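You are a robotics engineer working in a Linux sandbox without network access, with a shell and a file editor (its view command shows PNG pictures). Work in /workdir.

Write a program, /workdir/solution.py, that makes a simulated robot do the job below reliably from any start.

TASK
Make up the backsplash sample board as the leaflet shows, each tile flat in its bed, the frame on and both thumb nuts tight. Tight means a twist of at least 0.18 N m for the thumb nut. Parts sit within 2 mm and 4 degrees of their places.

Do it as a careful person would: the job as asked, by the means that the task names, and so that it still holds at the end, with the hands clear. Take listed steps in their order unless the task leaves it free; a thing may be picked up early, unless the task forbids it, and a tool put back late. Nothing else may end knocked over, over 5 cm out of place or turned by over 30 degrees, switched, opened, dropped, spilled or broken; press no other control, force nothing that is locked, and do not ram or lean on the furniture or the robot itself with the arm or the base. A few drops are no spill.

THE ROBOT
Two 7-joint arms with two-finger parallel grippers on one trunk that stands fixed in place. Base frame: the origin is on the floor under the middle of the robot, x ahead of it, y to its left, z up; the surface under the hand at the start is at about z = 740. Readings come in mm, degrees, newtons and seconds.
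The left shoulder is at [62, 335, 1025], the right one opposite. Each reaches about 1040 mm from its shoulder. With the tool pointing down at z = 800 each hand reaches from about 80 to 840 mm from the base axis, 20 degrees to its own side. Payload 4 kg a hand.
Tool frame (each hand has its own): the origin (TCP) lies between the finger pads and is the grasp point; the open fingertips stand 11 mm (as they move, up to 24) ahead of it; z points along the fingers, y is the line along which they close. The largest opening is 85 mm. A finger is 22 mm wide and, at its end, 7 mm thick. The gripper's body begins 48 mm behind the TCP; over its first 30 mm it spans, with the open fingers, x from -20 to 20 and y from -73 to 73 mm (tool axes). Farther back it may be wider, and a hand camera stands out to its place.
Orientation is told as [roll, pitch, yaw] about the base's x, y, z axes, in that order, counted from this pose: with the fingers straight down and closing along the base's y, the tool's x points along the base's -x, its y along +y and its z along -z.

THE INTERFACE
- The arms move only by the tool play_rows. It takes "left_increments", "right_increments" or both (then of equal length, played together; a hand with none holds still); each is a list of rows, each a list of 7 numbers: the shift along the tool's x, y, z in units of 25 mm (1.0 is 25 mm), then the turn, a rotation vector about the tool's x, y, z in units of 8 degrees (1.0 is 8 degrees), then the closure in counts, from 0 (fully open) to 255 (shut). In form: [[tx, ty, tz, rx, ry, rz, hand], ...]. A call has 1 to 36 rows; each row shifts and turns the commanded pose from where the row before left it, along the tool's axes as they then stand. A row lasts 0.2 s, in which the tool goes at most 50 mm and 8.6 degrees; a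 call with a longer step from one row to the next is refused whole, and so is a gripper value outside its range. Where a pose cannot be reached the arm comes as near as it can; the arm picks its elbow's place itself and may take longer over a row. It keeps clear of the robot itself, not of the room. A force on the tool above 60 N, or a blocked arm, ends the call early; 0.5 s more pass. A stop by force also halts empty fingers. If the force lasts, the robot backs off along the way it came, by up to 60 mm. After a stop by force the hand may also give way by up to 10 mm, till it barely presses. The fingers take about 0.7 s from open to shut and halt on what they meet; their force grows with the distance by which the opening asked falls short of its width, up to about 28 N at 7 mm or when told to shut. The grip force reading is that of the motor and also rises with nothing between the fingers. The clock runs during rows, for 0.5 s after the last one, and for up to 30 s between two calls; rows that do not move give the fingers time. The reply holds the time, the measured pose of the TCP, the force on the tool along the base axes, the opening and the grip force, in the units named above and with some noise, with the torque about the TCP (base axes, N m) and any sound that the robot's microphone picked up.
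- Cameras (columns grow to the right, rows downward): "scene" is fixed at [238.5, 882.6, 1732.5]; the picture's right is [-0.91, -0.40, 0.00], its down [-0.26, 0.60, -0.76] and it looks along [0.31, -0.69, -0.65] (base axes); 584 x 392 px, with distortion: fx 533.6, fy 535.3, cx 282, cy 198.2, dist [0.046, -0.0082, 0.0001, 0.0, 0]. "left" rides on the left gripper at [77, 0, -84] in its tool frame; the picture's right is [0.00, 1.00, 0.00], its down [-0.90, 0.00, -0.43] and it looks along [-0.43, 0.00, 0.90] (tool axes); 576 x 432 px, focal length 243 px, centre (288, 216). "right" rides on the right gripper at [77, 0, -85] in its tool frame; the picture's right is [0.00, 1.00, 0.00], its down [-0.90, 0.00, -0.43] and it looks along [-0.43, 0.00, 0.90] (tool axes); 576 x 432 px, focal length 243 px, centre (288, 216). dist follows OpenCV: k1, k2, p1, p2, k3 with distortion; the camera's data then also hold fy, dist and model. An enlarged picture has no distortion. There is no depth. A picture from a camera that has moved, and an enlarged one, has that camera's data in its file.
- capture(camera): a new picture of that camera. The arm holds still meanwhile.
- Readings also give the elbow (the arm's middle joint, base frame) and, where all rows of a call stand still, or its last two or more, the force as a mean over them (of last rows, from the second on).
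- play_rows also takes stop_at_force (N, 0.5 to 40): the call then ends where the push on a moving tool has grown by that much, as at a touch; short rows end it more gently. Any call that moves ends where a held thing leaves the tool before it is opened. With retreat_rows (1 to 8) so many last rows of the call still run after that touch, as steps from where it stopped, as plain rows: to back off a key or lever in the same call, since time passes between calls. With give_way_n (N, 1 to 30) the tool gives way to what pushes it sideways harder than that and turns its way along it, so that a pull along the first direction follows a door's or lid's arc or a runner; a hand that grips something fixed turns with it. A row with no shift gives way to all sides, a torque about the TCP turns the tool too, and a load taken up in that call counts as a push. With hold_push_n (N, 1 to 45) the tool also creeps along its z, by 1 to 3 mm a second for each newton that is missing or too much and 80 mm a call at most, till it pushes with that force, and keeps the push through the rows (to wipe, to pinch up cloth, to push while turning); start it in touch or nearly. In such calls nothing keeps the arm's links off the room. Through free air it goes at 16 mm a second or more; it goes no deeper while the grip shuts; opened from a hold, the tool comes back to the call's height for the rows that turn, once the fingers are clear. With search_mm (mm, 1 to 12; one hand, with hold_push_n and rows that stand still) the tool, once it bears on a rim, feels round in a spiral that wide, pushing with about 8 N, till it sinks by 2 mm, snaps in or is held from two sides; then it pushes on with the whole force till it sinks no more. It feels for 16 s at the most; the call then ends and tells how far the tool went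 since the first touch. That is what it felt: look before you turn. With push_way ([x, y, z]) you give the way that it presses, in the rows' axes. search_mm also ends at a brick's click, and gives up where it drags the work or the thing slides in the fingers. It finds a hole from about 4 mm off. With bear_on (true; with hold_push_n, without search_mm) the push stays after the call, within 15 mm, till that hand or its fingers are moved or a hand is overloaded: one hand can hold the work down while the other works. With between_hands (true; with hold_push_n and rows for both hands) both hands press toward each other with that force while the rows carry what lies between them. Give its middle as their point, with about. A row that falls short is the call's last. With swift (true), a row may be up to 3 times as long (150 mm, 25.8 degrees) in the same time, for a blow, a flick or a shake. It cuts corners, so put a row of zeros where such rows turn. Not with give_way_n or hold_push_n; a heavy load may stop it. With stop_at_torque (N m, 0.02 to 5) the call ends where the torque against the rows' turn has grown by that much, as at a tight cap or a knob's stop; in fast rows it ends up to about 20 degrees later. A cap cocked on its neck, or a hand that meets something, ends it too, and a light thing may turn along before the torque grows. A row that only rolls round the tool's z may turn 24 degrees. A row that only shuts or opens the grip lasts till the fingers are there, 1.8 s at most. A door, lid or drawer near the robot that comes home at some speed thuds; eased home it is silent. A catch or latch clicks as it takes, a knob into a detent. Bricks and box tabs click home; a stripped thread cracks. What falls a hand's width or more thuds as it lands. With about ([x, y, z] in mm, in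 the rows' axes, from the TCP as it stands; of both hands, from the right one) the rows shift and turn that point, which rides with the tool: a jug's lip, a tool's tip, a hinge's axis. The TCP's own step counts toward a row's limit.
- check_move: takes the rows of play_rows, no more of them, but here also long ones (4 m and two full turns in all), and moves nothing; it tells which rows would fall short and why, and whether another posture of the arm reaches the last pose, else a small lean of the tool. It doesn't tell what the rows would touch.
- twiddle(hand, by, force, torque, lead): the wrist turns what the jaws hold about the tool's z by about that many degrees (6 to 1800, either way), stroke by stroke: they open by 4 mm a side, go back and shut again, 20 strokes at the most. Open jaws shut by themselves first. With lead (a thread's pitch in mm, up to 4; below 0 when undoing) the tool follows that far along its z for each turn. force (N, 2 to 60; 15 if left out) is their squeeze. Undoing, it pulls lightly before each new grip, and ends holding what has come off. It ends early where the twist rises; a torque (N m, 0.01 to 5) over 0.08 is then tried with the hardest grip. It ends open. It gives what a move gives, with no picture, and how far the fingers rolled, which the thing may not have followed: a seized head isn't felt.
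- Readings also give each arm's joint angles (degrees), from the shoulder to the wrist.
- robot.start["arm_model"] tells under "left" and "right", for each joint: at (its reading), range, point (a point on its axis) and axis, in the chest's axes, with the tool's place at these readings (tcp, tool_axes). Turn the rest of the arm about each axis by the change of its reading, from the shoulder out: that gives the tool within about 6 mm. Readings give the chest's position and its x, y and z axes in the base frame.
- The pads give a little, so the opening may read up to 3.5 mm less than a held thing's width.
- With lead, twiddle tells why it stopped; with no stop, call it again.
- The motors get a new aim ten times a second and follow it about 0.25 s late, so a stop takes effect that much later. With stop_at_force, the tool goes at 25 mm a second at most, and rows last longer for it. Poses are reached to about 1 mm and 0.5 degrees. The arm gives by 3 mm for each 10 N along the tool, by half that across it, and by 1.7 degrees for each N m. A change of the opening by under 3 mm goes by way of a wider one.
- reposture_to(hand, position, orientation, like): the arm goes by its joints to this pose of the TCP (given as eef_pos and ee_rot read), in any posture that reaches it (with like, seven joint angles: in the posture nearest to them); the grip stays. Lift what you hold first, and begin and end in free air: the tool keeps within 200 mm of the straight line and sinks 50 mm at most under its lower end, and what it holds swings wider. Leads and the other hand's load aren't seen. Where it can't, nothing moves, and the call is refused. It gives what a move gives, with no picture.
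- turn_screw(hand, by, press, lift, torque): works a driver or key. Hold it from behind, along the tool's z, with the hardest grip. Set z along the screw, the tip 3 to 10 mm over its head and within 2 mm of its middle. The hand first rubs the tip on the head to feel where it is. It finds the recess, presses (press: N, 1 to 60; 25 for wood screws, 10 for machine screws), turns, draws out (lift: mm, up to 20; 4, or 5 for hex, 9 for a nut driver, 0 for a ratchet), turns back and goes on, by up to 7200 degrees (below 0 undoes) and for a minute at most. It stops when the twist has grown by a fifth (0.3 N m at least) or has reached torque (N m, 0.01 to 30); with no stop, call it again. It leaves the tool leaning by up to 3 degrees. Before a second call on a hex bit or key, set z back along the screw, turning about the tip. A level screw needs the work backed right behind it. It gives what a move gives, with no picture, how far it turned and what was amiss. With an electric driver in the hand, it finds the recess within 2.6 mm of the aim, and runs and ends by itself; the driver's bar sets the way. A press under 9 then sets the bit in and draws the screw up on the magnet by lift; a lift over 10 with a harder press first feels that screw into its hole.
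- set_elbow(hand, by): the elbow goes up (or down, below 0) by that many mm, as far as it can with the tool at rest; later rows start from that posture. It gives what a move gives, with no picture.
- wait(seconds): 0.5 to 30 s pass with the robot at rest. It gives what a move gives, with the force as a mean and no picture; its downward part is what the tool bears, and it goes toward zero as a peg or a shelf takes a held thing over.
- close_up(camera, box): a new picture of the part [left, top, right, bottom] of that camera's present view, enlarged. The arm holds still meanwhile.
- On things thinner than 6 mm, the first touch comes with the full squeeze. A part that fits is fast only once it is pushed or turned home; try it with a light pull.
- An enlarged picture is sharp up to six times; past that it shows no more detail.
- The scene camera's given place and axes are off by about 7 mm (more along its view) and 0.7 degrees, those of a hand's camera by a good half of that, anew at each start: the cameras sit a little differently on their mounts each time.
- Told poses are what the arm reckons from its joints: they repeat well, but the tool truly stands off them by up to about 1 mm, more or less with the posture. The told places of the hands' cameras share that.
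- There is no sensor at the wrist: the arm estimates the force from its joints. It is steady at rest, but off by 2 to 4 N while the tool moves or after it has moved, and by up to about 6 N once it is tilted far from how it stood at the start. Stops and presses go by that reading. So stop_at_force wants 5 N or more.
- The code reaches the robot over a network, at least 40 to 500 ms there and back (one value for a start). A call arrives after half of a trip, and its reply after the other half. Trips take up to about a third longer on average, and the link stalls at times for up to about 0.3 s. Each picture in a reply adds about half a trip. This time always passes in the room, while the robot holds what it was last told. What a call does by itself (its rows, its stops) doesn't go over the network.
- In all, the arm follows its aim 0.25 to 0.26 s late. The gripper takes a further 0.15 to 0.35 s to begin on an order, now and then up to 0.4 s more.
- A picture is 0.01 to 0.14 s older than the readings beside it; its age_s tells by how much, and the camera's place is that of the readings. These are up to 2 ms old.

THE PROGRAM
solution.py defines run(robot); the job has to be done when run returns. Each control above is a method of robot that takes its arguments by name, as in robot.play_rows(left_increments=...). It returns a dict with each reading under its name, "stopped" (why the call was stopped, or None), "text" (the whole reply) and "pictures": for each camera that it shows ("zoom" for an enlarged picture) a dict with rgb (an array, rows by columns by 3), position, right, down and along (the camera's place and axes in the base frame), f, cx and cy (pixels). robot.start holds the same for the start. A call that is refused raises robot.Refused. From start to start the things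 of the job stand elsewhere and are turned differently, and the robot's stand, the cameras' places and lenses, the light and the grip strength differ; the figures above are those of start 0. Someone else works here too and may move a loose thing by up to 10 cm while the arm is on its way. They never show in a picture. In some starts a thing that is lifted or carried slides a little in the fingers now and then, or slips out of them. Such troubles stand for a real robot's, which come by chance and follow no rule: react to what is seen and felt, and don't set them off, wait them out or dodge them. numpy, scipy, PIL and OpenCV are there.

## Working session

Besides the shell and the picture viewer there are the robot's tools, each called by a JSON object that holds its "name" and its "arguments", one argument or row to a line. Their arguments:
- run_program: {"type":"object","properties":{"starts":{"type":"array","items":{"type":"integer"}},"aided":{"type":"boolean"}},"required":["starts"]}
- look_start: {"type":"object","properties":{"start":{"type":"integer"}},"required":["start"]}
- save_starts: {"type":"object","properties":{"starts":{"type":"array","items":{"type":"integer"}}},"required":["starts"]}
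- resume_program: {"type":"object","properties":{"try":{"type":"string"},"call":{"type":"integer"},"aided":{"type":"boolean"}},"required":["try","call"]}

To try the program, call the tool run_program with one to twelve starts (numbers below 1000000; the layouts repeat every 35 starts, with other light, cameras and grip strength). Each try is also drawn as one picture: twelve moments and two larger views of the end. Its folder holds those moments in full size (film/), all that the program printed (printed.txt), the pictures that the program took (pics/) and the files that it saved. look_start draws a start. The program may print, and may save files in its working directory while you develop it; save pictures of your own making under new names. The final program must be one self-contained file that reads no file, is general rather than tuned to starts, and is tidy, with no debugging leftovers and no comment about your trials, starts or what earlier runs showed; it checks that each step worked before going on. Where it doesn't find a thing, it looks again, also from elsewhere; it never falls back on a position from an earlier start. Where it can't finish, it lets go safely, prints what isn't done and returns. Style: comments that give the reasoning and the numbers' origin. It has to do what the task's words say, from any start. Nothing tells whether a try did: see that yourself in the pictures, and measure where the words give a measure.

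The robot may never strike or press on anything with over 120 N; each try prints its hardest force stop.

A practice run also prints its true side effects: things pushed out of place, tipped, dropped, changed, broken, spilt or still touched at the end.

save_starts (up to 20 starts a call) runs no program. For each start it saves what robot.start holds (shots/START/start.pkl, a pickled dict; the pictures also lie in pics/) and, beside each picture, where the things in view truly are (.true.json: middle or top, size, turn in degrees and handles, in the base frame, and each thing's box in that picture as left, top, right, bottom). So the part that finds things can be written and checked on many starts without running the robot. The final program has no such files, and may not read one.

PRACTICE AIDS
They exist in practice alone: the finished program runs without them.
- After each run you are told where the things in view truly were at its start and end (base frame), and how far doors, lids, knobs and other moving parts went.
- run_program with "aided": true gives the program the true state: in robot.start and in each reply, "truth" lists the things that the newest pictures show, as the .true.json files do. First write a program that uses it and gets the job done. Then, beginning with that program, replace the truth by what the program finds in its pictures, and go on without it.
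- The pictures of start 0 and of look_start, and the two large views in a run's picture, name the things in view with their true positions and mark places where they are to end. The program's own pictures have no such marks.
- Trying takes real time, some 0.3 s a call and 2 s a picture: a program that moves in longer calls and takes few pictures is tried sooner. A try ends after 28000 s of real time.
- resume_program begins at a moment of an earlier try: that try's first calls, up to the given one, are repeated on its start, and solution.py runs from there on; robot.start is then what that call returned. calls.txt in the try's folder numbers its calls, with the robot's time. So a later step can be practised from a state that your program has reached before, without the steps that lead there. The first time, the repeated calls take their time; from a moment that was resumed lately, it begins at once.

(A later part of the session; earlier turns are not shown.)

```bash
cd /workdir && ls && wc -l src/*.py && cat build.sh && cat src/a_core.py src/b_model.py
```

```text
ba0.py
ba1.py
build.sh
cands.pkl
exp1.py
exp2.py
exp3.py
lay.py
lib0.py
mont.py
mounts11.pkl
pics
q0.pkl
runs
sheet.py
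shots
solution.py
src
src_old
start0
t1.py
t2.py
t3.py
t4.py
t5.py
t6.py
t7.py
t8.py
t9.py
tab.py
tl.py
  281 src/a_core.py
  171 src/b_model.py
  160 src/c_edges.py
  165 src/d_survey.py
   77 src/dev.py
  160 src/e_plan.py
  602 src/f_job.py
 1616 total
#!/bin/bash
cd /workdir
if [ "$1" = final ]; then cat src/[a-z]_*.py > solution.py; else cat src/[a-z]_*.py src/dev.py $1 > solution.py; fi
python3 -m pyflakes solution.py 2>/dev/null | head; python3 -c "import ast;ast.parse(open('solution.py').read())"
"""Makes up the backsplash sample board: ten tiles in the leaflet's order, the frame, two thumb nuts.

Everything is measured with the hand cameras, by fitting the parts' known edges to the pictures. The job runs as a
loop of single actions, each planned afresh from what lies where. When a check fails, the hands let go, the table is
surveyed again and the loop goes on from what is then seen. Lengths are in mm, angles in degrees.
"""

import cv2
import numpy as np
from scipy.optimize import least_squares
from scipy.spatial.transform import Rotation


class Trouble(Exception):
    """A step did not work out; the caller may look again and retry."""


# ---------------------------------------------------------------- geometry

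UP = np.array([0.0, 0.0, 1.0])
TOOL_DOWN = np.diag([-1.0, 1.0, -1.0])  # the tool's axes at roll, pitch and yaw 0


def unit(v):
    v = np.asarray(v, float)
    return v / max(np.linalg.norm(v), 1e-9)


def spin(vector):
    """Rotation matrix of a rotation vector."""
    return Rotation.from_rotvec(np.radians(np.asarray(vector, float))).as_matrix()


def rot_z(degrees):
    return spin([0, 0, degrees])


def heading(degrees):
    return np.array([np.cos(np.radians(degrees)), np.sin(np.radians(degrees)), 0.0])


def azimuth(v):
    return float(np.degrees(np.arctan2(v[1], v[0])))


def wrap(degrees, period=360.0):
    return (degrees + period / 2) % period - period / 2


def at_height(p, z):
    return np.array([p[0], p[1], z], float)


def gap_xy(a, b):
    return np.linalg.norm((np.asarray(a) - b)[..., :2], axis=-1)


class Pose:
    """A rigid placement: origin p and axes R (columns)."""

    def __init__(self, p, R=None):
        self.p = np.array(p, float)
        self.R = np.eye(3) if R is None else np.array(R, float)

    def __matmul__(self, other):
        return Pose(self.p + self.R @ other.p, self.R @ other.R)

    def __call__(self, points):
        return np.asarray(points, float) @ self.R.T + self.p

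    def inverse(self):
        return Pose(-self.R.T @ self.p, self.R.T)

    def shifted(self, by):
        return Pose(self.p + by, self.R)

    def raised(self, by):
        return self.shifted(UP * by)

    def at(self, z):
        return Pose(at_height(self.p, z), self.R)

    def nudged(self, q):
        """Shifted by q[:3] and turned by q[3:] in its own axes."""
        return self @ Pose(q[:3], spin(q[3:6]))

    def offset_to(self, other):
        """The inverse of nudged."""
        d = self.inverse() @ other
        return np.r_[d.p, np.degrees(Rotation.from_matrix(d.R).as_rotvec())]

    @property
    def yaw(self):
        return azimuth(self.R[:, 0])

    @property
    def tilt(self):
        return float(np.degrees(np.arccos(min(1.0, abs(self.R[2, 2])))))


def flat(p, yaw):
    return Pose(p, rot_z(yaw))


def tool_axes(yaw, lean=(0, 0, 0)):
    """Fingers down, turned by yaw, then leant by a level rotation vector."""
    return spin(lean) @ rot_z(yaw) @ TOOL_DOWN


def yaw_and_lean(R):
    """The inverse of tool_axes. The yaw runs from 0 to 360, because the wrists' ranges are centred on 180."""
    axis = np.cross(UP, -R[:, 2])
    lean = unit(axis) * np.degrees(np.arctan2(np.linalg.norm(axis), -R[2, 2]))
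    return azimuth((spin(-lean) @ R @ TOOL_DOWN)[:, 0]) % 360, lean


# ---------------------------------------------------------------- the hands and their cameras

# The hand camera as the robot's data give it: its place on the tool, looking 25.5 degrees towards the fingers.
CAMERA_PITCH = np.radians(25.5)
MOUNT = Pose([77, 0, -85], np.array([[0, 1, 0],
                                     [-np.cos(CAMERA_PITCH), 0, -np.sin(CAMERA_PITCH)],
                                     [-np.sin(CAMERA_PITCH), 0, np.cos(CAMERA_PITCH)]]).T)
PICTURE = np.array([576.0, 432.0])


def camera_pose(picture):
    u, _, vt = np.linalg.svd(np.array([picture[k] for k in ("right", "down", "along")], float).T)
    return Pose(picture["position"], u @ vt)


class View:
    """One picture with the pose of the camera and of the tool that carries it."""

    def __init__(self, picture, tool, mount, opening):
        self.rgb = np.asarray(picture["rgb"])
        # The darks are lifted, so that an edge counts alike in sun and shade.
        self.tones = cv2.GaussianBlur(128 * np.log1p(self.rgb.astype(np.float32) / 40), (0, 0), 0.7)
        self.f = float(picture["f"])
        self.centre = np.array([picture["cx"], picture["cy"]], float) - 0.5
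        self.tool = tool
        self.camera = tool @ mount
        self.opening = opening

    def project(self, points, camera=None):
        q = (camera or self.camera).inverse()(points)
        return self.centre + self.f * q[..., :2] / np.maximum(q[..., 2:], 1.0)

    def inside(self, uv, margin):
        return ((uv > margin) & (uv < np.array(self.rgb.shape[1::-1]) - 1 - margin)).all(-1)

    def middle_at(self, z):
        """Where the middle of the picture meets the level z."""
        ray = self.camera.R @ np.r_[(np.array(self.rgb.shape[1::-1]) / 2 - self.centre) / self.f, 1]
        return self.camera.p + ray * (z - self.camera.p[2]) / ray[2]


class Hand:
    """One arm, moved by absolute poses. aim mirrors the robot's commanded pose, from which the rows count."""

    def __init__(self, robot, name):
        self.robot, self.name = robot, name
        self.side = 1 if name == "left" else -1
        self.reading = robot.start
        chest = Pose(robot.start["chest position"], np.array(robot.start["chest axes"], float).T)
        self.shoulder = chest(robot.start["arm_model"][name]["point"][1])
        self.aim = self.pose
        self.closure = 0
        self.mount = MOUNT
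        picture = robot.start["pictures"][name]
        self.f = float(picture["f"])
        # A picture's camera pose tells the tool's pose more finely than the readings, but with a steady offset.
        self.bias = self.pose.p - (camera_pose(picture) @ MOUNT.inverse()).p
        self.load = None  # the part in the fingers; its pose stays that from which it was picked
        self.held = None  # its pose in the tool's axes

    @property
    def pose(self):
        turn = Rotation.from_euler("xyz", self.reading[self.name + "_ee_rot"], degrees=True)
        return Pose(self.reading[self.name + "_eef_pos"], turn.as_matrix() @ TOOL_DOWN)

    @property
    def opening(self):
        return float(self.reading[self.name + "_opening"])

    @property
    def tips(self):
        """The height of the fingertips."""
        return self.pose([0, 0, tip_reach(self.opening)])[2]

    @staticmethod
    def waypoints(start, goal, step, turn=8.0, ease=True):
        """Poses along a straight way, at most step and turn apart; the yaw never passes the wrist's stop."""
        (yaw0, lean0), (yaw1, lean1) = yaw_and_lean(start.R), yaw_and_lean(goal.R)
        rows = max(np.linalg.norm(goal.p - start.p) / step, (abs(yaw1 - yaw0) + np.linalg.norm(lean1 - lean0)) / turn)
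        pace = np.ones(max(1, int(np.ceil(rows))))
        if ease and rows > 1:
            pace = np.r_[0.35, 0.7, pace[1:], 0.7, 0.35]
        return [Pose(start.p + s * (goal.p - start.p), tool_axes(yaw0 + s * (yaw1 - yaw0), lean0 + s * (lean1 - lean0)))
                for s in np.cumsum(pace) / pace.sum()]

    def play(self, poses, **options):
        """Run through these poses, a row each. Returns why the robot stopped, if it did."""
        for first in range(0, len(poses), 36):
            way = [self.aim] + poses[first:first + 36]
            steps = [a.offset_to(b) for a, b in zip(way, way[1:])]
            rows = [np.r_[q[:3] / 25, q[3:] / 8].tolist() + [self.closure] for q in steps]
            self.reading = self.robot.play_rows(**{self.name + "_increments": rows}, **options)
            self.aim = way[-1]
            if self.reading["stopped"]:
                # The robot leaves its commanded pose on the rows' line, as far along as the tool got.
                now = self.pose
                line = [a.nudged(q * s) for a, q in zip(way, steps) for s in np.linspace(0, 1, 11)]
                nearest = min(line, key=lambda pose: np.linalg.norm(pose.offset_to(now)))
                self.aim = nearest if np.linalg.norm(nearest.offset_to(now)) < 2 else now
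                return self.reading["stopped"]
        return None

    def go(self, *goals, step=45.0, turn=8.0):
        """Move through free air, by straight ways."""
        for _ in range(3):
            stopped = self.play([pose for a, b in zip((self.aim,) + goals, goals) for pose in self.waypoints(a, b, step, turn)])
            if stopped:
                raise Trouble(f"the {self.name} arm {stopped}")
            if np.abs(self.aim.offset_to(self.pose)).max() < 1.6:
                return
            # Joint friction accounts for less than that, so the commanded pose was not where it was thought to be.
            self.aim, goals = self.pose, goals[-1:]
        if np.abs(goals[-1].offset_to(self.pose)).max() > 4:
            raise Trouble(f"the {self.name} arm cannot reach its goal")

    def settle(self, goal, within=0.3, tries=4):
        """Joint friction leaves the tool some 0.5 mm short, so the aim is led on by what is missing."""
        for _ in range(tries):
            miss = self.pose.offset_to(goal)
            if np.abs(miss * [1, 1, 0.4, 0.3, 0.3, 1]).max() <= within:
                break
            self.play([self.aim.nudged(miss)])

    def feel(self, lowest, expected=-np.inf, step=2.0):
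        """Go down gently till the tool bears on something, at most to the TCP height lowest. Tells whether it bears.

        The force reading wanders by some newtons, so a stop above the expected height counts only when it repeats.
        """
        last = np.inf
        while self.play(self.waypoints(self.aim, self.aim.at(lowest), step, ease=False), stop_at_force=6):
            height = self.pose.p[2]
            if height < expected or height > last - 0.7:
                return True
            last = height
        return False

    def grip(self, closure):
        self.closure = closure
        self.play([self.aim])

    def unwind(self, pose):
        """Go by the joints to an elbow-up posture whose last joint is mid-range at yaw 180."""
        bearing = azimuth(pose.p - self.shoulder)
        like = [-self.side * bearing, 30, 0, 75, 0, 75, self.side * (180 + bearing - yaw_and_lean(pose.R)[0])]
        turn = Rotation.from_matrix(pose.R @ TOOL_DOWN).as_euler("xyz", degrees=True)
        self.reading = self.robot.reposture_to(hand=self.name, position=pose.p.tolist(), orientation=turn.tolist(),
                                               like=[float(v) for v in like])
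        self.aim = self.pose

    def look(self, points=None):
        """A picture, enlarged as far as it can be with these points in it; past six times it would gain nothing."""
        box = None
        if points is not None:
            q = (self.pose @ self.mount).inverse()(points)
            uv = np.clip(PICTURE / 2 + self.f * q[:, :2] / np.maximum(q[:, 2:], 1.0), 0, PICTURE)
            share = max(1 / 6, (np.ptp(uv, axis=0) / PICTURE).max())
            if share < 0.9:
                half = share * PICTURE / 2
                middle = np.clip((uv.min(0) + uv.max(0)) / 2, half, PICTURE - half)
                box = [int(round(v)) for v in np.r_[middle - half, middle + half]]
        if box:
            picture = self.robot.close_up(camera=self.name, box=box)["pictures"]["zoom"]
        else:
            picture = self.robot.capture(camera=self.name)["pictures"][self.name]
        return View(picture, (camera_pose(picture) @ MOUNT.inverse()).shifted(self.bias), self.mount, self.opening)


# ---------------------------------------------------------------- the parts and the gripper
# Sizes are those of the kit, in mm. Board axes: x along its length, the red edge at -y, z up from its foot.

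TABLE = 740.0
THICK = 10.0                                       # of every tile
FLOOR, RIB, BEARER, STUD = 14.0, 18.0, 24.3, 44.0  # tops of the beds' floor, the ribs, the frame's bearers, the studs
STUD_X = 122.0
PLAY = 0.5                                         # between a tile and the ribs, on each side
SIZES = {"travertine": (100, 50), "slate": (64, 23), "short black": (40, 23), "long amber": (92, 23),
         "marble": (40, 23), "long black": (92, 23), "medium amber": (64, 23),
         "frame": (276, 190), "nut": (26, 26), "board": (280, 194)}
HEIGHTS = {"frame": 9.0, "nut": 14.0}
BAR_Y, BAR_WIDTH = 85.0, 20.0                      # the frame's long bars
# The leaflet's beds in its order, row by row towards the red edge: tile, x, y.
BEDS = [("travertine", -52, 54), ("travertine", 52, 54),
        ("slate", -70, 13.5), ("short black", -14, 13.5), ("long amber", 56, 13.5),
        ("marble", -82, -13.5), ("long black", -12, -13.5), ("medium amber", 70, -13.5),
        ("travertine", -52, -54), ("travertine", 52, -54)]
FRAME_STEP = ("frame", 0, 0)
STEPS = BEDS + [FRAME_STEP, ("nut", -STUD_X, 0), ("nut", STUD_X, 0)]


def home_of(step):
    """Where a step's part belongs, in the board's axes."""
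    kind, x, y = step
    return Pose([x, y, {"frame": BEARER, "nut": BEARER + HEIGHTS["frame"]}.get(kind, FLOOR)])


def tip_reach(opening):
    """How far the fingertips stand ahead of the TCP; they swing on an arc as the gripper shuts."""
    return float(np.interp(opening, [0, 11, 21, 28, 38, 52, 58, 72, 85], [24.3, 24.6, 24.3, 23.9, 22.8, 20.9, 19.6, 16.1, 11.2]))


def counts(opening):
    """The closure that gives this opening."""
    return int(round((85.8 - opening) / 0.339))


class Thing:
    """Something that lies on the table or the board; its pose is that of the middle of its underside."""

    def __init__(self, kind, pose, size=None):
        self.kind, self.pose = kind, pose
        self.size = np.array(SIZES[kind] if size is None else size, float)
        self.height = HEIGHTS.get(kind, THICK)
        self.width = BAR_WIDTH if kind == "frame" else self.size[1]

    @property
    def on_table(self):
        return self.pose.p[2] < TABLE + 3

    def outline(self, margin=0.0, z=0.0):
        """The corners, then the middles of the sides."""
        signs = np.array([[1, 1], [1, -1], [-1, -1], [-1, 1], [1, 0], [0, -1], [-1, 0], [0, 1]])
        return self.pose(np.c_[signs * (self.size / 2 + margin), np.full(8, z)])

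    def gap(self, other, shifts=(0, 0, 0)):
        """The room between two footprints (separating axes), with this one shifted; below zero they overlap."""
        axes = np.c_[self.pose.R[:2, :2], other.pose.R[:2, :2]]
        halves = np.abs(axes.T @ axes) @ np.r_[self.size, other.size] / 2
        return (np.abs((self.pose.p - other.pose.p + shifts)[..., :2] @ axes) - halves).max(-1)


class Block:
    """A box that may hide edges from a camera, given by its ends along the axes of a pose."""

    def __init__(self, pose, x, y, z):
        ends = np.array([x, y, z], float)
        self.pose, self.half = pose @ Pose(ends.mean(1)), np.abs(ends[:, 1] - ends[:, 0]) / 2

    def hides(self, eye, points):
        """Which points lie behind the box as seen from eye (slab test)."""
        back = self.pose.inverse()
        start = back(eye)
        rays = back(points) - start
        rays = np.where(np.abs(rays) < 1e-9, 1e-9, rays)
        a, b = (-self.half - start) / rays, (self.half - start) / rays
        enter, leave = np.minimum(a, b).max(-1), np.maximum(a, b).min(-1)
        return (enter < leave) & (enter < 0.995) & (leave > 0)


def gripper_blocks(tool, opening, held=False):
    """Boxes round the palm and the finger links; a held thing shows right up to the pads."""
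    half, tip = opening / 2, tip_reach(opening)
    inner = half - (0.3 if held else 1.0)
    blocks = [Block(tool, (-40, 40), (-42, 42), (-140, -46))]
    for s in (1, -1):
        blocks += [Block(tool, (-12.5, 12.5), (s * inner, s * (half + 9)), (tip - 42, tip + 1)),
                   Block(tool, (-16, 16), (s * (half + 4), s * (half + 22)), (tip - 60, tip - 12)),
                   Block(tool, (-21, 21), (s * 0.85 * half, s * (half + 38)), (-75, tip - 44)),
                   Block(tool, (-21, 21), (s * 0.5 * half, s * 76), (-75, -42))]
    return blocks


def part_blocks(kind, pose, margin=0.0):
    """Boxes round a part, or round what stands up from the board."""
    if kind == "board":
        return [block for s in (1, -1) for block in (Block(pose, (s * 108, s * 135.5), (-50.5, 50.5), (FLOOR, BEARER)),
                                                     Block(pose, (s * 118, s * 126), (-4, 4), (BEARER, STUD)))]
    x, y = np.array(SIZES[kind]) / 2 + margin
    z = (0, HEIGHTS.get(kind, THICK) + margin)
    if kind == "frame":
        return [block for s in (1, -1) for block in (Block(pose, (-x, x), (s * (75 - margin), s * y), z),
                                                     Block(pose, (s * (98 - margin), s * x), (-y, y), z))]
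    return [Block(pose, (-x, x), (-y, y), z)]


class Shape:
    """Short straight pieces of a thing's edges, in the thing's own axes.

    A rim is given by its section: the corners (outward, height) of the wall from the top face down.
    A white rim is known to be brighter than what lies beside it.
    """

    def __init__(self):
        self.pieces, self.white = [], []

    def piece(self, middle, half, out, section, white=False):
        corners = [middle + out * r + UP * z for r, z in section]
        faces = [UP] + [unit(out * (a[1] - b[1]) + UP * (b[0] - a[0])) for a, b in zip(section, section[1:])] + [-UP]
        for i, corner in enumerate(corners):
            self.pieces.append([corner, half, out, faces[i], faces[i + 1], corners[min(i + 1, len(corners) - 1)]])
            self.white.append(white)

    def rectangle(self, middle, size, section, hole=False, white=False, piece=10.0, trim=2.0):
        for out in np.array([[1, 0, 0], [-1, 0, 0], [0, 1, 0], [0, -1, 0]]):
            along = np.abs(np.cross(out, UP))
            run = along[:2] @ size - 2 * trim
            n = max(2, int(round(run / piece)))
            for i in range(n):
                self.piece(middle + out * np.r_[size, 0] / 2 + along * run * ((i + 0.5) / n - 0.5), along * run / n / 2,
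                           -out if hole else out, section, white)
        return self

    def circle(self, diameter, section, n, hole=False):
        for angle in np.arange(n) * 360.0 / n:
            out = heading(angle)
            self.piece(out * diameter / 2, heading(angle + 90) * diameter / n, -out if hole else out, section)
        return self

    def done(self):
        self.points, self.halves, self.outs, self.upper, self.lower, self.nexts = np.array(self.pieces, float).transpose(1, 0, 2)
        self.white = np.array(self.white)
        self.on_top = self.upper[:, 2] > 0.999
        return self


TILE_SECTION = [(-0.9, THICK), (0, THICK - 0.9), (0, 0)]  # the top edge is bevelled
RIB_SECTION = [(0, RIB), (-0.35, FLOOR)]
FRAME_SECTION = [(-0.5, 9), (0, 8.4), (-0.3, 0)]


def board_shape(laid=()):
    """The ribs round the empty beds and the tiles in the others."""
    shape = Shape().rectangle((0, 0, 0), (213, 167), RIB_SECTION, white=True)
    for bed in BEDS:
        kind, x, y = bed
        if bed in laid:
            shape.rectangle((x, y, FLOOR), SIZES[kind], TILE_SECTION[:2])
        else:
            shape.rectangle((x, y, 0), np.add(SIZES[kind], 2 * PLAY), RIB_SECTION, hole=True, white=True, trim=3)
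    return shape.done()


GRID = board_shape()
SHAPES = {kind: Shape().rectangle((0, 0, 0), SIZES[kind], TILE_SECTION, piece=5).done() for kind, _, _ in BEDS}
SHAPES["frame"] = (Shape().rectangle((0, 0, 0), SIZES["frame"], FRAME_SECTION)
                   .rectangle((0, 0, 0), (196, 150), FRAME_SECTION, hole=True).done())
SHAPES["nut"] = Shape().circle(24, [(0, 14), (1, 13)], 24).circle(6.6, [(0, 14), (0, 13)], 12, hole=True).done()
```

```bash
cd /workdir && cat src/e_plan.py && cat t9.py
```

```text
# ---------------------------------------------------------------- planning: reach and room

# Shoulder to wrist is 735 mm with the arm straight, and the wrist is up to 135 mm above the shoulder.
REACH = 705.0        # level distance from the shoulder at which the fingers can still stand upright
TIP_TO_WRIST = 333.0
MOST_LEAN = 50.0     # beyond it the gripper's body would come near the table
WINDOW = 112.0       # the last joint has room to spare at tool yaws within this of 180
FINGER_WIDTH, FINGER_THICK = 22.0, 7.0
SPARE = 5.0          # between each open finger and the part


def in_reach(hand, points, spare=0.0):
    return gap_xy(points, hand.shoulder) <= REACH - spare


def wrist_yaws(yaw):
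    """The tool yaws that the wrist allows for a grip along yaw, the more relaxed one first."""
    return sorted((y for y in (yaw % 180, yaw % 180 + 180) if abs(y - 180) <= WINDOW), key=lambda y: abs(y - 180))


def grips_on(kind):
    """Where a part may be gripped, in its own axes; the fingers close along y."""
    if kind == "frame":
        return [flat([x, y, 0], 0) for x in (0, 25, -25, 50, -50) for y in (BAR_Y, -BAR_Y)]
    return [flat([0, 0, 0], yaw) for yaw in (range(0, 180, 30) if kind == "nut" else [0])]


def jaws(part, grip):
    """The footprint of the open fingers round a part."""
    return Thing("jaws", part.pose @ grip, (FINGER_WIDTH + 2, part.width + 2 * (SPARE + FINGER_THICK)))


def level_shifts(most, step):
    ticks = np.arange(-most, most + 1, step)
    return np.array([[x, y, 0.0] for x in ticks for y in ticks])


def pressing_pose(hand, point):
    """Shut fingertips that bear on point with their near edge, leaning out as far as the arm's length asks."""
    out = at_height(point - hand.shoulder, 0)
    lean = np.clip(np.degrees(np.arcsin(np.clip((np.linalg.norm(out) - REACH + 5) / TIP_TO_WRIST, 0, 1))), 8, MOST_LEAN)
    axes = tool_axes(azimuth(out) + 180, np.cross(unit(out), UP) * lean)
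    return Pose(point - axes @ [-FINGER_WIDTH / 2, 0, tip_reach(0)], axes)


class Layout:
    """What lies where, and where things can go. Plans name the loose parts that are in their way."""

    def __init__(self):
        self.board = None
        self.parts = []
        self.cramped = []  # places of parts beside which the fingers found no room
        self.top = np.zeros(CELLS, bool)
        self.room = None

    def add_table(self, top):
        self.top |= top
        inside, outside = (cv2.distanceTransform(mask.astype(np.uint8), cv2.DIST_L2, 5) for mask in (self.top, ~self.top))
        self.room = CELL * (inside - outside)

    def edge_room(self, thing, shifts):
        """How far the shifted thing stays from the table's edge and from the fixed things on it."""
        return self.room[cell_of(thing.outline() + np.asarray(shifts)[..., None, :])].min(-1)

    def around(self, thing):
        """The others that lie on the table with a thing."""
        return [other for other in [self.board] + self.parts if other is not thing and other.on_table and thing.on_table]

    def grip_free(self, part, grip, hand, shifts=(0, 0, 0), spare=0.0):
        fingers = jaws(part, grip)
        # The straight arm has some 10 mm more to give, which will do for a part that has dropped on the board.
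        free = in_reach(hand, fingers.pose.p + shifts, 3 * spare if part.on_table else 3 * spare - 10)
        for other in self.around(part):
            # The board is taller than the fingers' slim ends.
            free = free & (fingers.gap(other, shifts) > spare + (4 if other is self.board else 0))
        for place in self.cramped:
            free = free & (gap_xy(part.pose.p + shifts, place) > 8 + 2 * spare)
        return free

    def free_grips(self, part, hand):
        return [grip for grip in grips_on(part.kind) if self.grip_free(part, grip, hand)]

    def in_way(self, thing, shifts):
        """For each of the others, whether it lies in the way of each straight slide."""
        ways = np.linspace(0.1, 1, 10)[:, None, None] * shifts
        return {other: thing.gap(other, ways).min(0) < min(8, thing.gap(other) - 1) for other in self.around(thing)}

    def cheapest(self, cost, blocked, what):
        """The index of the best choice, and the parts in its way; clearing one away is worth 100 mm of way."""
        for other, mask in blocked.items():
            cost = cost + np.where(mask, {"board": np.inf, "frame": 400}.get(other.kind, 100), 0)
        if not np.isfinite(cost).any():
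            raise Trouble(f"there is no room {what}")
        best = int(cost.argmin())
        return best, [other for other, mask in blocked.items() if mask[best]]

    def plan_slide(self, part, hand, tool, takers, keep_clear):
        """A shift by which the tool can draw the part to where it can be gripped, at best by one of the takers."""
        shifts = level_shifts(320, 10)
        wrist = tool.p - (TIP_TO_WRIST - tip_reach(0)) * tool.R[:, 2]
        shifts = shifts[in_reach(hand, wrist + shifts, -5) & (self.edge_room(part, shifts) > (0 if part.kind == "frame" else 8))]

        def can_take(taker):
            free = [self.grip_free(part, grip, taker, shifts, spare=4) for grip in grips_on(part.kind)]
            return np.all(free[:2], 0) if part.kind == "frame" else np.any(free, 0)

        cost = np.linalg.norm(shifts, axis=1) + np.where(np.any([can_take(taker) for taker in takers], 0), 0,
                                                         np.where(can_take(hand), 120, np.inf))
        for share in (0.25, 0.5, 0.75):
            cost += 100 * (self.edge_room(part, share * shifts) < -10)
        for zone in keep_clear:
            cost[part.gap(zone, shifts) < 16] = np.inf
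        best, blockers = self.cheapest(cost, self.in_way(part, shifts), f"to draw the {part.kind} nearer")
        return shifts[best], blockers

    def plan_place(self, part, hands, keep_clear):
        """A pose on the table at which all these hands can grip the part."""
        places = level_shifts(700, 10)
        places = places[np.all([in_reach(hand, places, 15) for hand in hands], 0) & (places[:, 0] > CORNER[0])]
        others = [other for other in [self.board] + self.parts if other is not part and other.on_table]
        poses, costs, blocked = [], [], {other: [] for other in others}
        for turn in range(-60, 91, 30):
            trial = Thing(part.kind, flat(UP * TABLE, part.pose.yaw + turn))
            fingers = jaws(trial, flat([0, 0, 0], 0))
            barred = self.edge_room(trial, places) < 6
            for other in others + keep_clear:
                tight = (trial.gap(other, places) < 16) | (fingers.gap(other, places) < 8)
                if other in blocked:
                    blocked[other].append(tight)
                else:
                    barred |= tight
            poses.append(trial.pose)
            costs.append(np.where(barred, np.inf, 0.1 * (gap_xy(places, part.pose.p) + abs(turn))))
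        best, blockers = self.cheapest(np.concatenate(costs), {other: np.concatenate(masks) for other, masks in blocked.items()},
                                       f"to put the {part.kind} down")
        return poses[best // len(places)].shifted(places[best % len(places)]), blockers

    def plan_board(self, needs):
        """The least shift of the board that meets the needs, or None if they are met as it lies.

        A need is (points on the board, hands): one of these hands has to reach one of these points.
        """
        def met(shifts, spare):
            return np.all([np.any([in_reach(hand, point + shifts, spare) for point in self.board.pose(points) for hand in hands], 0)
                           for points, hands in needs], 0)

        if met(np.zeros(3), 0):
            return None, []
        shifts = level_shifts(320, 8)
        # The board stays on the table as far as it is now; the map stops some 6 mm short of the real edge.
        shifts = shifts[met(shifts, 12) & (self.edge_room(self.board, shifts) >= min(-6, self.edge_room(self.board, (0, 0, 0)) - 2))]
        best, blockers = self.cheapest(2 * np.linalg.norm(shifts, axis=1), self.in_way(self.board, shifts), "to bring the board within reach")
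        return shifts[best], blockers


def swept(thing, shift):
    """The footprints that a thing passes through."""
    return [Thing(thing.kind, thing.pose.shifted(share * shift)) for share in np.linspace(0, 1, 2 + int(np.linalg.norm(shift) / 15))]
from tl import *
import lay
class FakeHand:
    def __init__(s,n): s.name=n;s.side=1 if n=='left' else -1;s.shoulder=np.array([62,335*s.side,1025.]);s.load=None
def kind_of(t,seen):
    n=t['name'];l=t['size'][0]
    if 'trav' in n: return 'travertine'
    for k in('frame','nut','board','slate','marble'):
        if k in n: return k
    if 'glass' in n: return {40:'short black',64:'medium amber'}.get(l) or ('long amber' if 'long amber' not in seen else 'long black')
class Mock(Job):
    def __init__(s,T,rng):
        s.left,s.right=s.hands=[FakeHand('left'),FakeHand('right')];s.layout=Layout();s.done=[];s.set_down=None;s.check_due=False;s.doubts=[];s.acts=[];s.moved=np.zeros(3)
        ks=[]
        for t in T:
            k=kind_of(t,ks);ks.append(k)
            if k=='board': s.layout.board=Thing(k,tp(t))
            elif k: s.layout.parts.append(Thing(k,tp(t).shifted(np.r_[rng.normal(0,1.2,2),0])))
        need=[st[0] for st in STEPS]
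        for p in s.layout.parts: need.remove(p.kind)
        s.missing=need
        pts=np.concatenate([t.outline(-12) for t in s.layout.parts+[s.board]])
        X,Y=(CORNER+CELL*np.stack(np.indices(CELLS),-1)).transpose(2,0,1)
        front=546 if pts[:,0].min()>545 else 496
        s.layout.add_table((X>front)&(Y>pts[:,1].min())&(Y<pts[:,1].max())&~((X>s.board.outline()[:,0].max()+25)&(X>815)&(abs(Y-s.board.pose.p[1])<200)))
    def pick(s,h,p,g,yaw=None): assert in_reach(h,p.pose(g.p),-1); s.layout.parts.remove(p); s.acts.append(h.name[0].upper())
    def relocate(s,part,hands,kc,depth=0):
        place,b=s.layout.plan_place(part,hands,kc)
        if b: return s.clear_away(b,kc+[Thing(part.kind,place,part.size+20)],depth+1)
        s.acts.append(('h' if len(hands)>1 else 'e')); part.pose=place
    def drag(s,part,takers,kc,depth=0):
        hand=s.reaching(part.pose.p)[0]
        spots = part.pose([[0, BAR_Y, 0], [0, -BAR_Y, 0], [108, 0, 0], [-108, 0, 0]] if part.kind == "frame" else [[0, 0, 0]])
        sh,b=s.layout.plan_slide(part,hand,pressing_pose(hand, spots[gap_xy(spots, hand.shoulder).argmin()] + UP * part.height),takers,kc)
        if b: return s.clear_away(b,kc+swept(part,sh),depth+1)
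        s.acts.append(f'd({part.kind[:2]}{np.linalg.norm(sh):.0f})'); part.pose=part.pose.shifted(sh)
    def pull_board(s,sh): s.acts.append(f'B{sh[:2].astype(int).tolist()}'); s.board.pose=s.board.pose.shifted(sh); s.moved+=sh
    lay_tile=put_frame=put_nut=lambda s,h,st:None
    check_tile=check_frame=check_nut=lambda s,st:None
for n in range(35):
    t0=time.time();m=Mock(lay.things(n),np.random.default_rng(n+int(sys.argv[1])))
    try:
        for i in range(100):
            ahead=[st for st in STEPS if st not in m.done]
            if not ahead: break
            if ahead[0][0] in m.missing and not [p for p in m.layout.parts if p.kind==ahead[0][0]] and m.set_down!=ahead[0]: m.done.append(ahead[0]);m.acts.append('-');continue
            m.advance(ahead[0])
        else: m.acts.append('LOOP')
    except Trouble as t: m.acts.append(f'TROUBLE {t}')
    print(n,''.join(m.acts),round(np.linalg.norm(m.moved)),f'{time.time()-t0:.1f}s')
```

```bash
cd /workdir && sed -n 1,330p src/f_job.py
```

```text
# ---------------------------------------------------------------- the job

TRAVEL = TABLE + 110       # TCP height at which the empty fingers clear the rack at the table's end (73 mm)
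CARRY = TABLE + STUD + 12  # height of a carried part's underside: just over the studs, so that a slip is a short fall
# How far the fingertips reach down a part's side. A tile's 5 mm are the least that hold, since the fingers cannot
# follow it down between its neighbours.
GRIP_DEPTHS = {"frame": 7.3, "nut": 9.0}
TILE_GRIP_DEPTH = 5.2
SHUT = 255
TIGHT = 0.3                # N m: the 0.18 asked for, and a margin for the arm's rough estimate
PITCH = 1.0                # of the M6 studs
MOST_TROUBLES, MOST_ACTIONS = 24, 140


def name_of(step):
    return f"{step[0]} at ({step[1]:g}, {step[2]:g})" if step != FRAME_STEP else "frame"


class Job:
    def __init__(self, robot):
        self.robot = robot
        self.left, self.right = self.hands = [Hand(robot, "left"), Hand(robot, "right")]
        self.failures = (Trouble, robot.Refused)
        self.layout = Layout()
        self.working = None    # the hand that is over the table; the other one is parked
        self.surveys = 0
        self.doubts = []
        self.done = []
        self.set_down = None   # the step whose part is at its place but not yet checked
        self.check_due = False
        self.tight = False     # whether the nut in work has taken the full twist

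    @property
    def board(self):
        return self.layout.board

    def home(self, step):
        return self.board.pose @ home_of(step)

    def reaching(self, point):
        """The hands that reach a point, the nearer one first."""
        hands = sorted(self.hands, key=lambda hand: gap_xy(point, hand.shoulder))
        return [hand for hand in hands if in_reach(hand, point)] or hands[:1]

    # ------------------------------------------------------------ getting about

    def rise(self, hand):
        if hand.aim.p[2] < TRAVEL:
            hand.go(hand.aim.at(TRAVEL), step=25)

    def park(self, hand):
        """Out to the hand's own side, in a posture that leaves the wrist its whole window."""
        self.rise(hand)
        rest = Pose([480, hand.side * 520, 1000], tool_axes(180))
        if hand is self.working:
            hand.go(Pose(rest.p, tool_axes(np.clip(yaw_and_lean(hand.aim.R)[0], 120, 240))))
            self.working = None
        hand.unwind(rest)

    def travel(self, hand, goal, opening=None):
        """Up, across and down."""
        if self.working not in (hand, None):
            self.park(self.working)
        self.working = hand
        self.rise(hand)
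        if opening is not None:
            hand.closure = min(SHUT, counts(opening))
        hand.go(*([goal.at(TRAVEL)] if goal.p[2] < TRAVEL else []), goal)

    def over(self, hand, point, z, yaw, back=0.0):
        """An upright pose over a point, drawn in towards the shoulder as far as the reach at that height asks."""
        out = at_height(point - hand.shoulder, 0)
        return Pose(at_height(point - unit(out) * (back + max(0.0, np.linalg.norm(out) - 650)), z), tool_axes(yaw))

    # ------------------------------------------------------------ looking

    def sweep(self):
        """Five overlapping pictures of the table; from one survey to the next they are taken from other places."""
        aside = (0, -70, 50)[self.surveys % 3]
        self.surveys += 1
        views = []
        for hand, places in sorted([(self.left, (-40, 240, 520)), (self.right, (-340, -650))], key=lambda pair: pair[0] is not self.working):
            for y in np.add(places, aside):
                # At yaw 90 the camera is 77 mm to the right of the fingers; the lean turns it to the table's middle.
                self.travel(hand, Pose([690, y + 77, 1090], tool_axes(90, [0, -18, 0])), opening=85)
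                views.append((hand, hand.look([[x, y + dy, TABLE] for x in (440, 1010) for dy in (-110, 300)])))
        return views

    def survey(self):
        taken = self.sweep()
        views = [view for _, view in taken]
        # Nobody turns the board round, so once it is known only nearby yaws are tried.
        yaws = np.arange(-42, 43, 3) + self.board.pose.yaw if self.board else range(0, 360, 3)
        score, pose = Plan(views, TABLE + RIB + (3 if self.done else 0)).candidates(GRID, yaws, 1)[0]
        if score < 0.5:
            raise Trouble("the board is not in sight")
        self.layout.board = Thing("board", pose.at(TABLE))
        for hand in self.hands:
            if hand.mount is MOUNT:
                self.calibrate(hand)
        for hand, view in taken:
            view.camera = view.tool @ hand.mount
        kinds = [step[0] for step in STEPS if step not in self.done]
        placed = [Thing(step[0], self.home(step)) for step in self.done]
        self.layout.parts, top = find_parts(views, self.board, kinds, placed, self.doubts)
        self.layout.add_table(top)

    def calibrate(self, hand):
        """The camera sits some millimetres off its given place; views of the ribs at three turns tell where."""
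        views = []
        for yaw, back, height in ((90, 0, 170), (180, 0, 170), (270, 60, 210)):
            self.travel(hand, self.over(hand, self.board.pose.p, TABLE + height, yaw, back))
            views.append(hand.look())
        hand.mount, self.board.pose = fit_mount(views, self.board.pose, part_blocks("board", self.board.pose))

    def measure_board(self, hand, views, spread, loose=()):
        """Fit the board's pose. Its height is left free, so that the camera's remaining error is alike for board and load."""
        blocks = part_blocks("board", self.board.pose) + list(loose)
        for step in self.done:
            blocks += part_blocks(step[0], self.home(step))
        if hand.load:
            blocks += part_blocks(hand.load.kind, hand.pose @ hand.held, 1)
        fit = locate(views, self.board.pose.at(TABLE), board_shape(self.done), (spread, spread, 2, 0.3, 0.3, spread / 2), blocks)
        if fit.support < 0.5 or fit.count < 15:
            raise Trouble("the board is not where it was")
        if FRAME_STEP not in self.done and self.done:
            # Laid tiles may lie anywhere within their play, so the ribs have the last word.
            fit = refine(views, fit.pose, GRID, (0.25, 0.25, 0.4, 0.1, 0.1, 0.15), blocks)
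        self.board.pose = flat(fit.pose.p, fit.pose.yaw)

    def measure_load(self, hand, view):
        """Fit the part's pose in the fingers: as it was gripped, unless the edges clearly show that it has slid."""
        kind = hand.load.kind
        spreads = {"frame": [(1.5, 1.5, 4, 2, 1.5, 1), (10, 2, 14, 9, 8, 2)],
                   "nut": [(2, 1, 2, 1, 2, 0), (7, 1, 5, 2, 15, 0)]}.get(kind, [(1.5, 1, 1.2, 1, 1.2, 0.7), (10, 1.5, 5, 3, 12, 2)])
        snug, slid = (locate([view], view.tool @ hand.held, SHAPES[kind], spread, held=True) for spread in spreads)
        fit = slid if slid.count > 1.2 * snug.count + 1 else snug
        if fit.support < 0.5:
            raise Trouble(f"the {kind} cannot be made out in the fingers")
        hand.held = view.tool.inverse() @ fit.pose

    def examine(self, hand, part):
        """A close look at a loose part from where the hand is."""
        view = hand.look(np.r_[part.outline(15), part.outline(15, part.height)])
        turn = 0 if part.kind == "nut" else 4 if part.kind == "frame" else 9
        spread = (10, 10, 1.5, 0.4, 0.4, turn) if part.on_table else (12, 12, 10, 14, 10, turn)
        fit = locate([view], part.pose, SHAPES[part.kind], spread)
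        if fit.support < 0.55 or fit.sides < 0.25:
            self.doubts.append(part)
            raise Trouble(f"the {part.kind} is not where it was seen")
        part.pose = flat(at_height(fit.pose.p, TABLE), fit.pose.yaw) if part.on_table else fit.pose

    # ------------------------------------------------------------ handling one part

    def close_on(self, hand, kind, width):
        hand.grip(SHUT)
        self.check_grip(hand, kind, width)

    @staticmethod
    def check_grip(hand, kind, width):
        # The pads give by up to 3.5 mm.
        if not width - 5 < hand.opening < width + 3:
            raise Trouble(f"the {kind} is not in the fingers")

    def pick(self, hand, part, grip, yaw=None):
        def tool():
            place = part.pose @ grip
            return Pose(place.p, tool_axes(yaw + wrap(place.yaw - yaw, 180)))

        yaw = yaw or wrist_yaws((part.pose @ grip).yaw)[0]
        self.travel(hand, tool().raised(110 if part.kind == "frame" else 65), opening=part.width + 2 * SPARE)
        self.examine(hand, part)
        if part.kind == "nut":
            # A nut is round, so its axes are taken to be those of the grip.
            part.pose, grip = part.pose @ grip, Pose([0, 0, 0])
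        goal, tip = tool(), tip_reach(hand.opening)
        depth = GRIP_DEPTHS.get(part.kind, TILE_GRIP_DEPTH)
        hand.go(goal.raised(tip + 17), step=20)
        hand.settle(goal.raised(tip + 17), 0.5)
        if part.on_table:
            # The fingertips feel for the table, so that the shallow grip gets its true depth.
            if not hand.feel(TABLE + tip - 6, expected=TABLE + tip + 2.5) or hand.tips > TABLE + 3:
                self.layout.cramped.append(part.pose.p)
                raise Trouble(f"the fingers did not come down on the table beside the {part.kind}")
            part.pose = part.pose.at(hand.tips)
            goal = tool()
        else:
            hand.feel(goal.p[2] + part.height - depth + tip)
        goal = goal.at(max(hand.tips + 0.5, goal.p[2] + part.height - depth) + tip_reach(part.width))
        hand.play([hand.aim.raised(goal.p[2] - hand.pose.p[2])])
        hand.settle(goal, 0.4, 2)
        self.close_on(hand, part.kind, part.width)
        hand.load, hand.held = part, goal.at(hand.pose.p[2]).inverse() @ part.pose
        self.layout.parts.remove(part)

    def tool_for(self, hand, place):
        """The tool pose that puts the load at place, either way round, with the least turn that the arm allows."""
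        def cost(tool):
            yaw = yaw_and_lean(tool.R)[0]
            return (abs(yaw - yaw_and_lean(hand.aim.R)[0]) + 50 * max(0.0, abs(yaw - 180) - WINDOW)
                    + 50 * max(0.0, gap_xy(tool.p, hand.shoulder) - REACH))

        if hand.load.kind == "nut":
            place = flat(place.p, (hand.aim @ hand.held).yaw)
        return min((place @ flat([0, 0, 0], turn) @ hand.held.inverse() for turn in (0, 180)), key=cost)

    def carry(self, hand, place):
        """Bring the load over place."""
        lifted = hand.aim.raised(max(0.0, CARRY - (hand.aim @ hand.held).p[2]))
        hand.go(lifted, step=12)
        self.check_grip(hand, hand.load.kind, hand.load.width)
        goal = self.tool_for(hand, place.at(CARRY))
        if hand.load.kind == "frame" and goal.p[0] < lifted.p[0]:
            # It swings wide as it turns, so it first comes away from the leaflet.
            hand.go(lifted.shifted([goal.p[0] - lifted.p[0], 0, 0]), step=25)
        hand.go(goal, step=25, turn=5 if hand.load.kind == "frame" else 7)
        self.check_grip(hand, hand.load.kind, hand.load.width)

    def release(self, hand):
        hand.grip(max(0, counts(hand.opening + 2 * SPARE)))
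        hand.load = None
        hand.go(hand.aim.raised(45), step=15)

    def lower(self, hand, place):
        """Carry the load to place and set it down by feel; tells whether it got all the way down."""
        self.carry(hand, place)
        goal = self.tool_for(hand, place)
        hand.go(goal.raised(26), step=15)
        hand.feel(goal.p[2] - 5, expected=goal.p[2] + 3, step=3)
        self.check_grip(hand, hand.load.kind, hand.load.width)
        return hand.pose.p[2] < goal.p[2] + 4

    def relocate(self, part, hands, keep_clear, depth=0):
        """Carry a part to a free place at which all these hands can grip it; the first one carries."""
        place, blockers = self.layout.plan_place(part, hands, keep_clear)
        if blockers:
            return self.clear_away(blockers, keep_clear + [Thing(part.kind, place, part.size + 20)], depth + 1)
        hand = hands[0]
        self.pick(hand, part, self.layout.free_grips(part, hand)[0])
        if not self.lower(hand, place):
            raise Trouble(f"something lies where the {part.kind} was to go")
        part.pose = flat(at_height((hand.pose @ hand.held).p, TABLE), (hand.pose @ hand.held).yaw)
        self.release(hand)
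        self.layout.parts.append(part)

    def drag(self, part, takers, keep_clear, depth=0):
        """Draw a part that lies too far or too cramped to be gripped over the table, under the shut fingertips."""
        def pressed():
            spots = part.pose([[0, BAR_Y, 0], [0, -BAR_Y, 0], [108, 0, 0], [-108, 0, 0]] if part.kind == "frame" else [[0, 0, 0]])
            return pressing_pose(hand, spots[gap_xy(spots, hand.shoulder).argmin()] + UP * part.height)

        hand = self.reaching(part.pose.p)[0]
        if gap_xy(part.pose.p, hand.shoulder) > REACH + TIP_TO_WRIST * np.sin(np.radians(MOST_LEAN)):
            self.doubts.append(part)
            raise Trouble(f"the {part.kind} lies out of reach")
        shift, blockers = self.layout.plan_slide(part, hand, pressed(), takers, keep_clear)
        if blockers:
            return self.clear_away(blockers, keep_clear + swept(part, shift), depth + 1)
        goal = part.pose.p + shift
        self.travel(hand, pressed().raised(70 if part.kind == "frame" else 45), opening=0)
        self.examine(hand, part)
        tool, shift = pressed(), at_height(goal - part.pose.p, 0)
        hand.go(tool.raised(10), step=15)
        if not hand.feel(tool.p[2] - 10, expected=tool.p[2] + 3):
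            raise Trouble(f"the fingers did not meet the {part.kind}")
        # The outstretched arm yields 1 mm to 1.5 N, so this presses with some 9 N; rubber grips better than the table.
        start = hand.aim.at(hand.pose.p[2] - 6)
        stopped = hand.play([start] + hand.waypoints(start, start.shifted(shift), 6))
        if stopped:
            raise Trouble(f"the {hand.name} arm {stopped}")
        hand.go(hand.aim.raised(45), step=15)
        part.pose = part.pose.shifted(shift)
        self.examine(hand, part)

    def clear_away(self, blockers, keep_clear, depth=0):
        """Take one of the parts that lie in the way out of it."""
        if depth > 3:
            raise Trouble("the parts are in each other's way")
        for part in blockers:
            hands = self.able(part)
            if hands and part.kind != "frame":
                return self.relocate(part, hands[:1], keep_clear, depth)
        self.drag(blockers[0], self.reaching(blockers[0].pose.p), keep_clear, depth)

    def able(self, part):
        """The hands that can grip a part as it lies."""
        return [hand for hand in self.reaching(part.pose.p) if self.layout.free_grips(part, hand)]

    # ------------------------------------------------------------ bringing the board within reach

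    def needs(self):
        """What the hands must reach for the steps ahead. The studs wait until the table has emptied."""
        ahead = [step for step in STEPS if step not in self.done]
        if FRAME_STEP in self.done:
            return [([home_of(step).p], self.hands) for step in ahead]
        frames = [part for part in self.layout.parts if part.kind == "frame"]
        return ([([home_of(step).p], self.hands) for step in ahead if step in BEDS]
                + [([grip.p for grip in grips_on("frame")], self.reaching(frame.pose.p)[:1]) for frame in frames])

    def pull_board(self, shift):
        """Slide the board by the frame if that is on, by a bearer while the beds are empty, or else by a stud."""
        if FRAME_STEP in self.done:
            grips, width, tips, most = grips_on("frame"), BAR_WIDTH, BEARER + 1.5, 120
        elif self.done:
            # The board swivels about a stud, so it goes only a short way before the next look.
            grips, width, tips, most = [flat([x, 0, 0], 90) for x in (STUD_X, -STUD_X)], 6, BEARER + 2, 30
        else:
            grips, width, tips, most = [flat([x, y, 0], 90) for x in (STUD_X, -STUD_X) for y in (0, 35, -35)], 26, RIB + 0.8, 80
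        shift = shift * min(1.0, most / np.linalg.norm(shift))

        def cost(choice):
            """A pull in line with the middle, and from ahead of it, turns the board least."""
            hand, grip = choice
            point, lever = self.board.pose(grip.p), self.board.pose.R @ grip.p
            return (abs(np.cross(lever, unit(shift))[2]) - 0.3 * lever @ unit(shift)
                    + 1000 * (not in_reach(hand, point)) + 1000 * (not in_reach(hand, point + shift)))

        hand, grip = min(((hand, grip) for hand in self.hands for grip in grips), key=cost)
        if cost((hand, grip)) > 500:
            raise Trouble("the board cannot be reached")

        def tool():
            place = self.board.pose @ grip
            return Pose(at_height(place.p, TABLE + tips + tip_reach(width)), tool_axes(wrist_yaws(place.yaw)[0]))

        self.travel(hand, tool().at(TRAVEL), opening=width + 2 * SPARE + 2)
        self.measure_board(hand, [hand.look()], 10)
        goal = tool()
```

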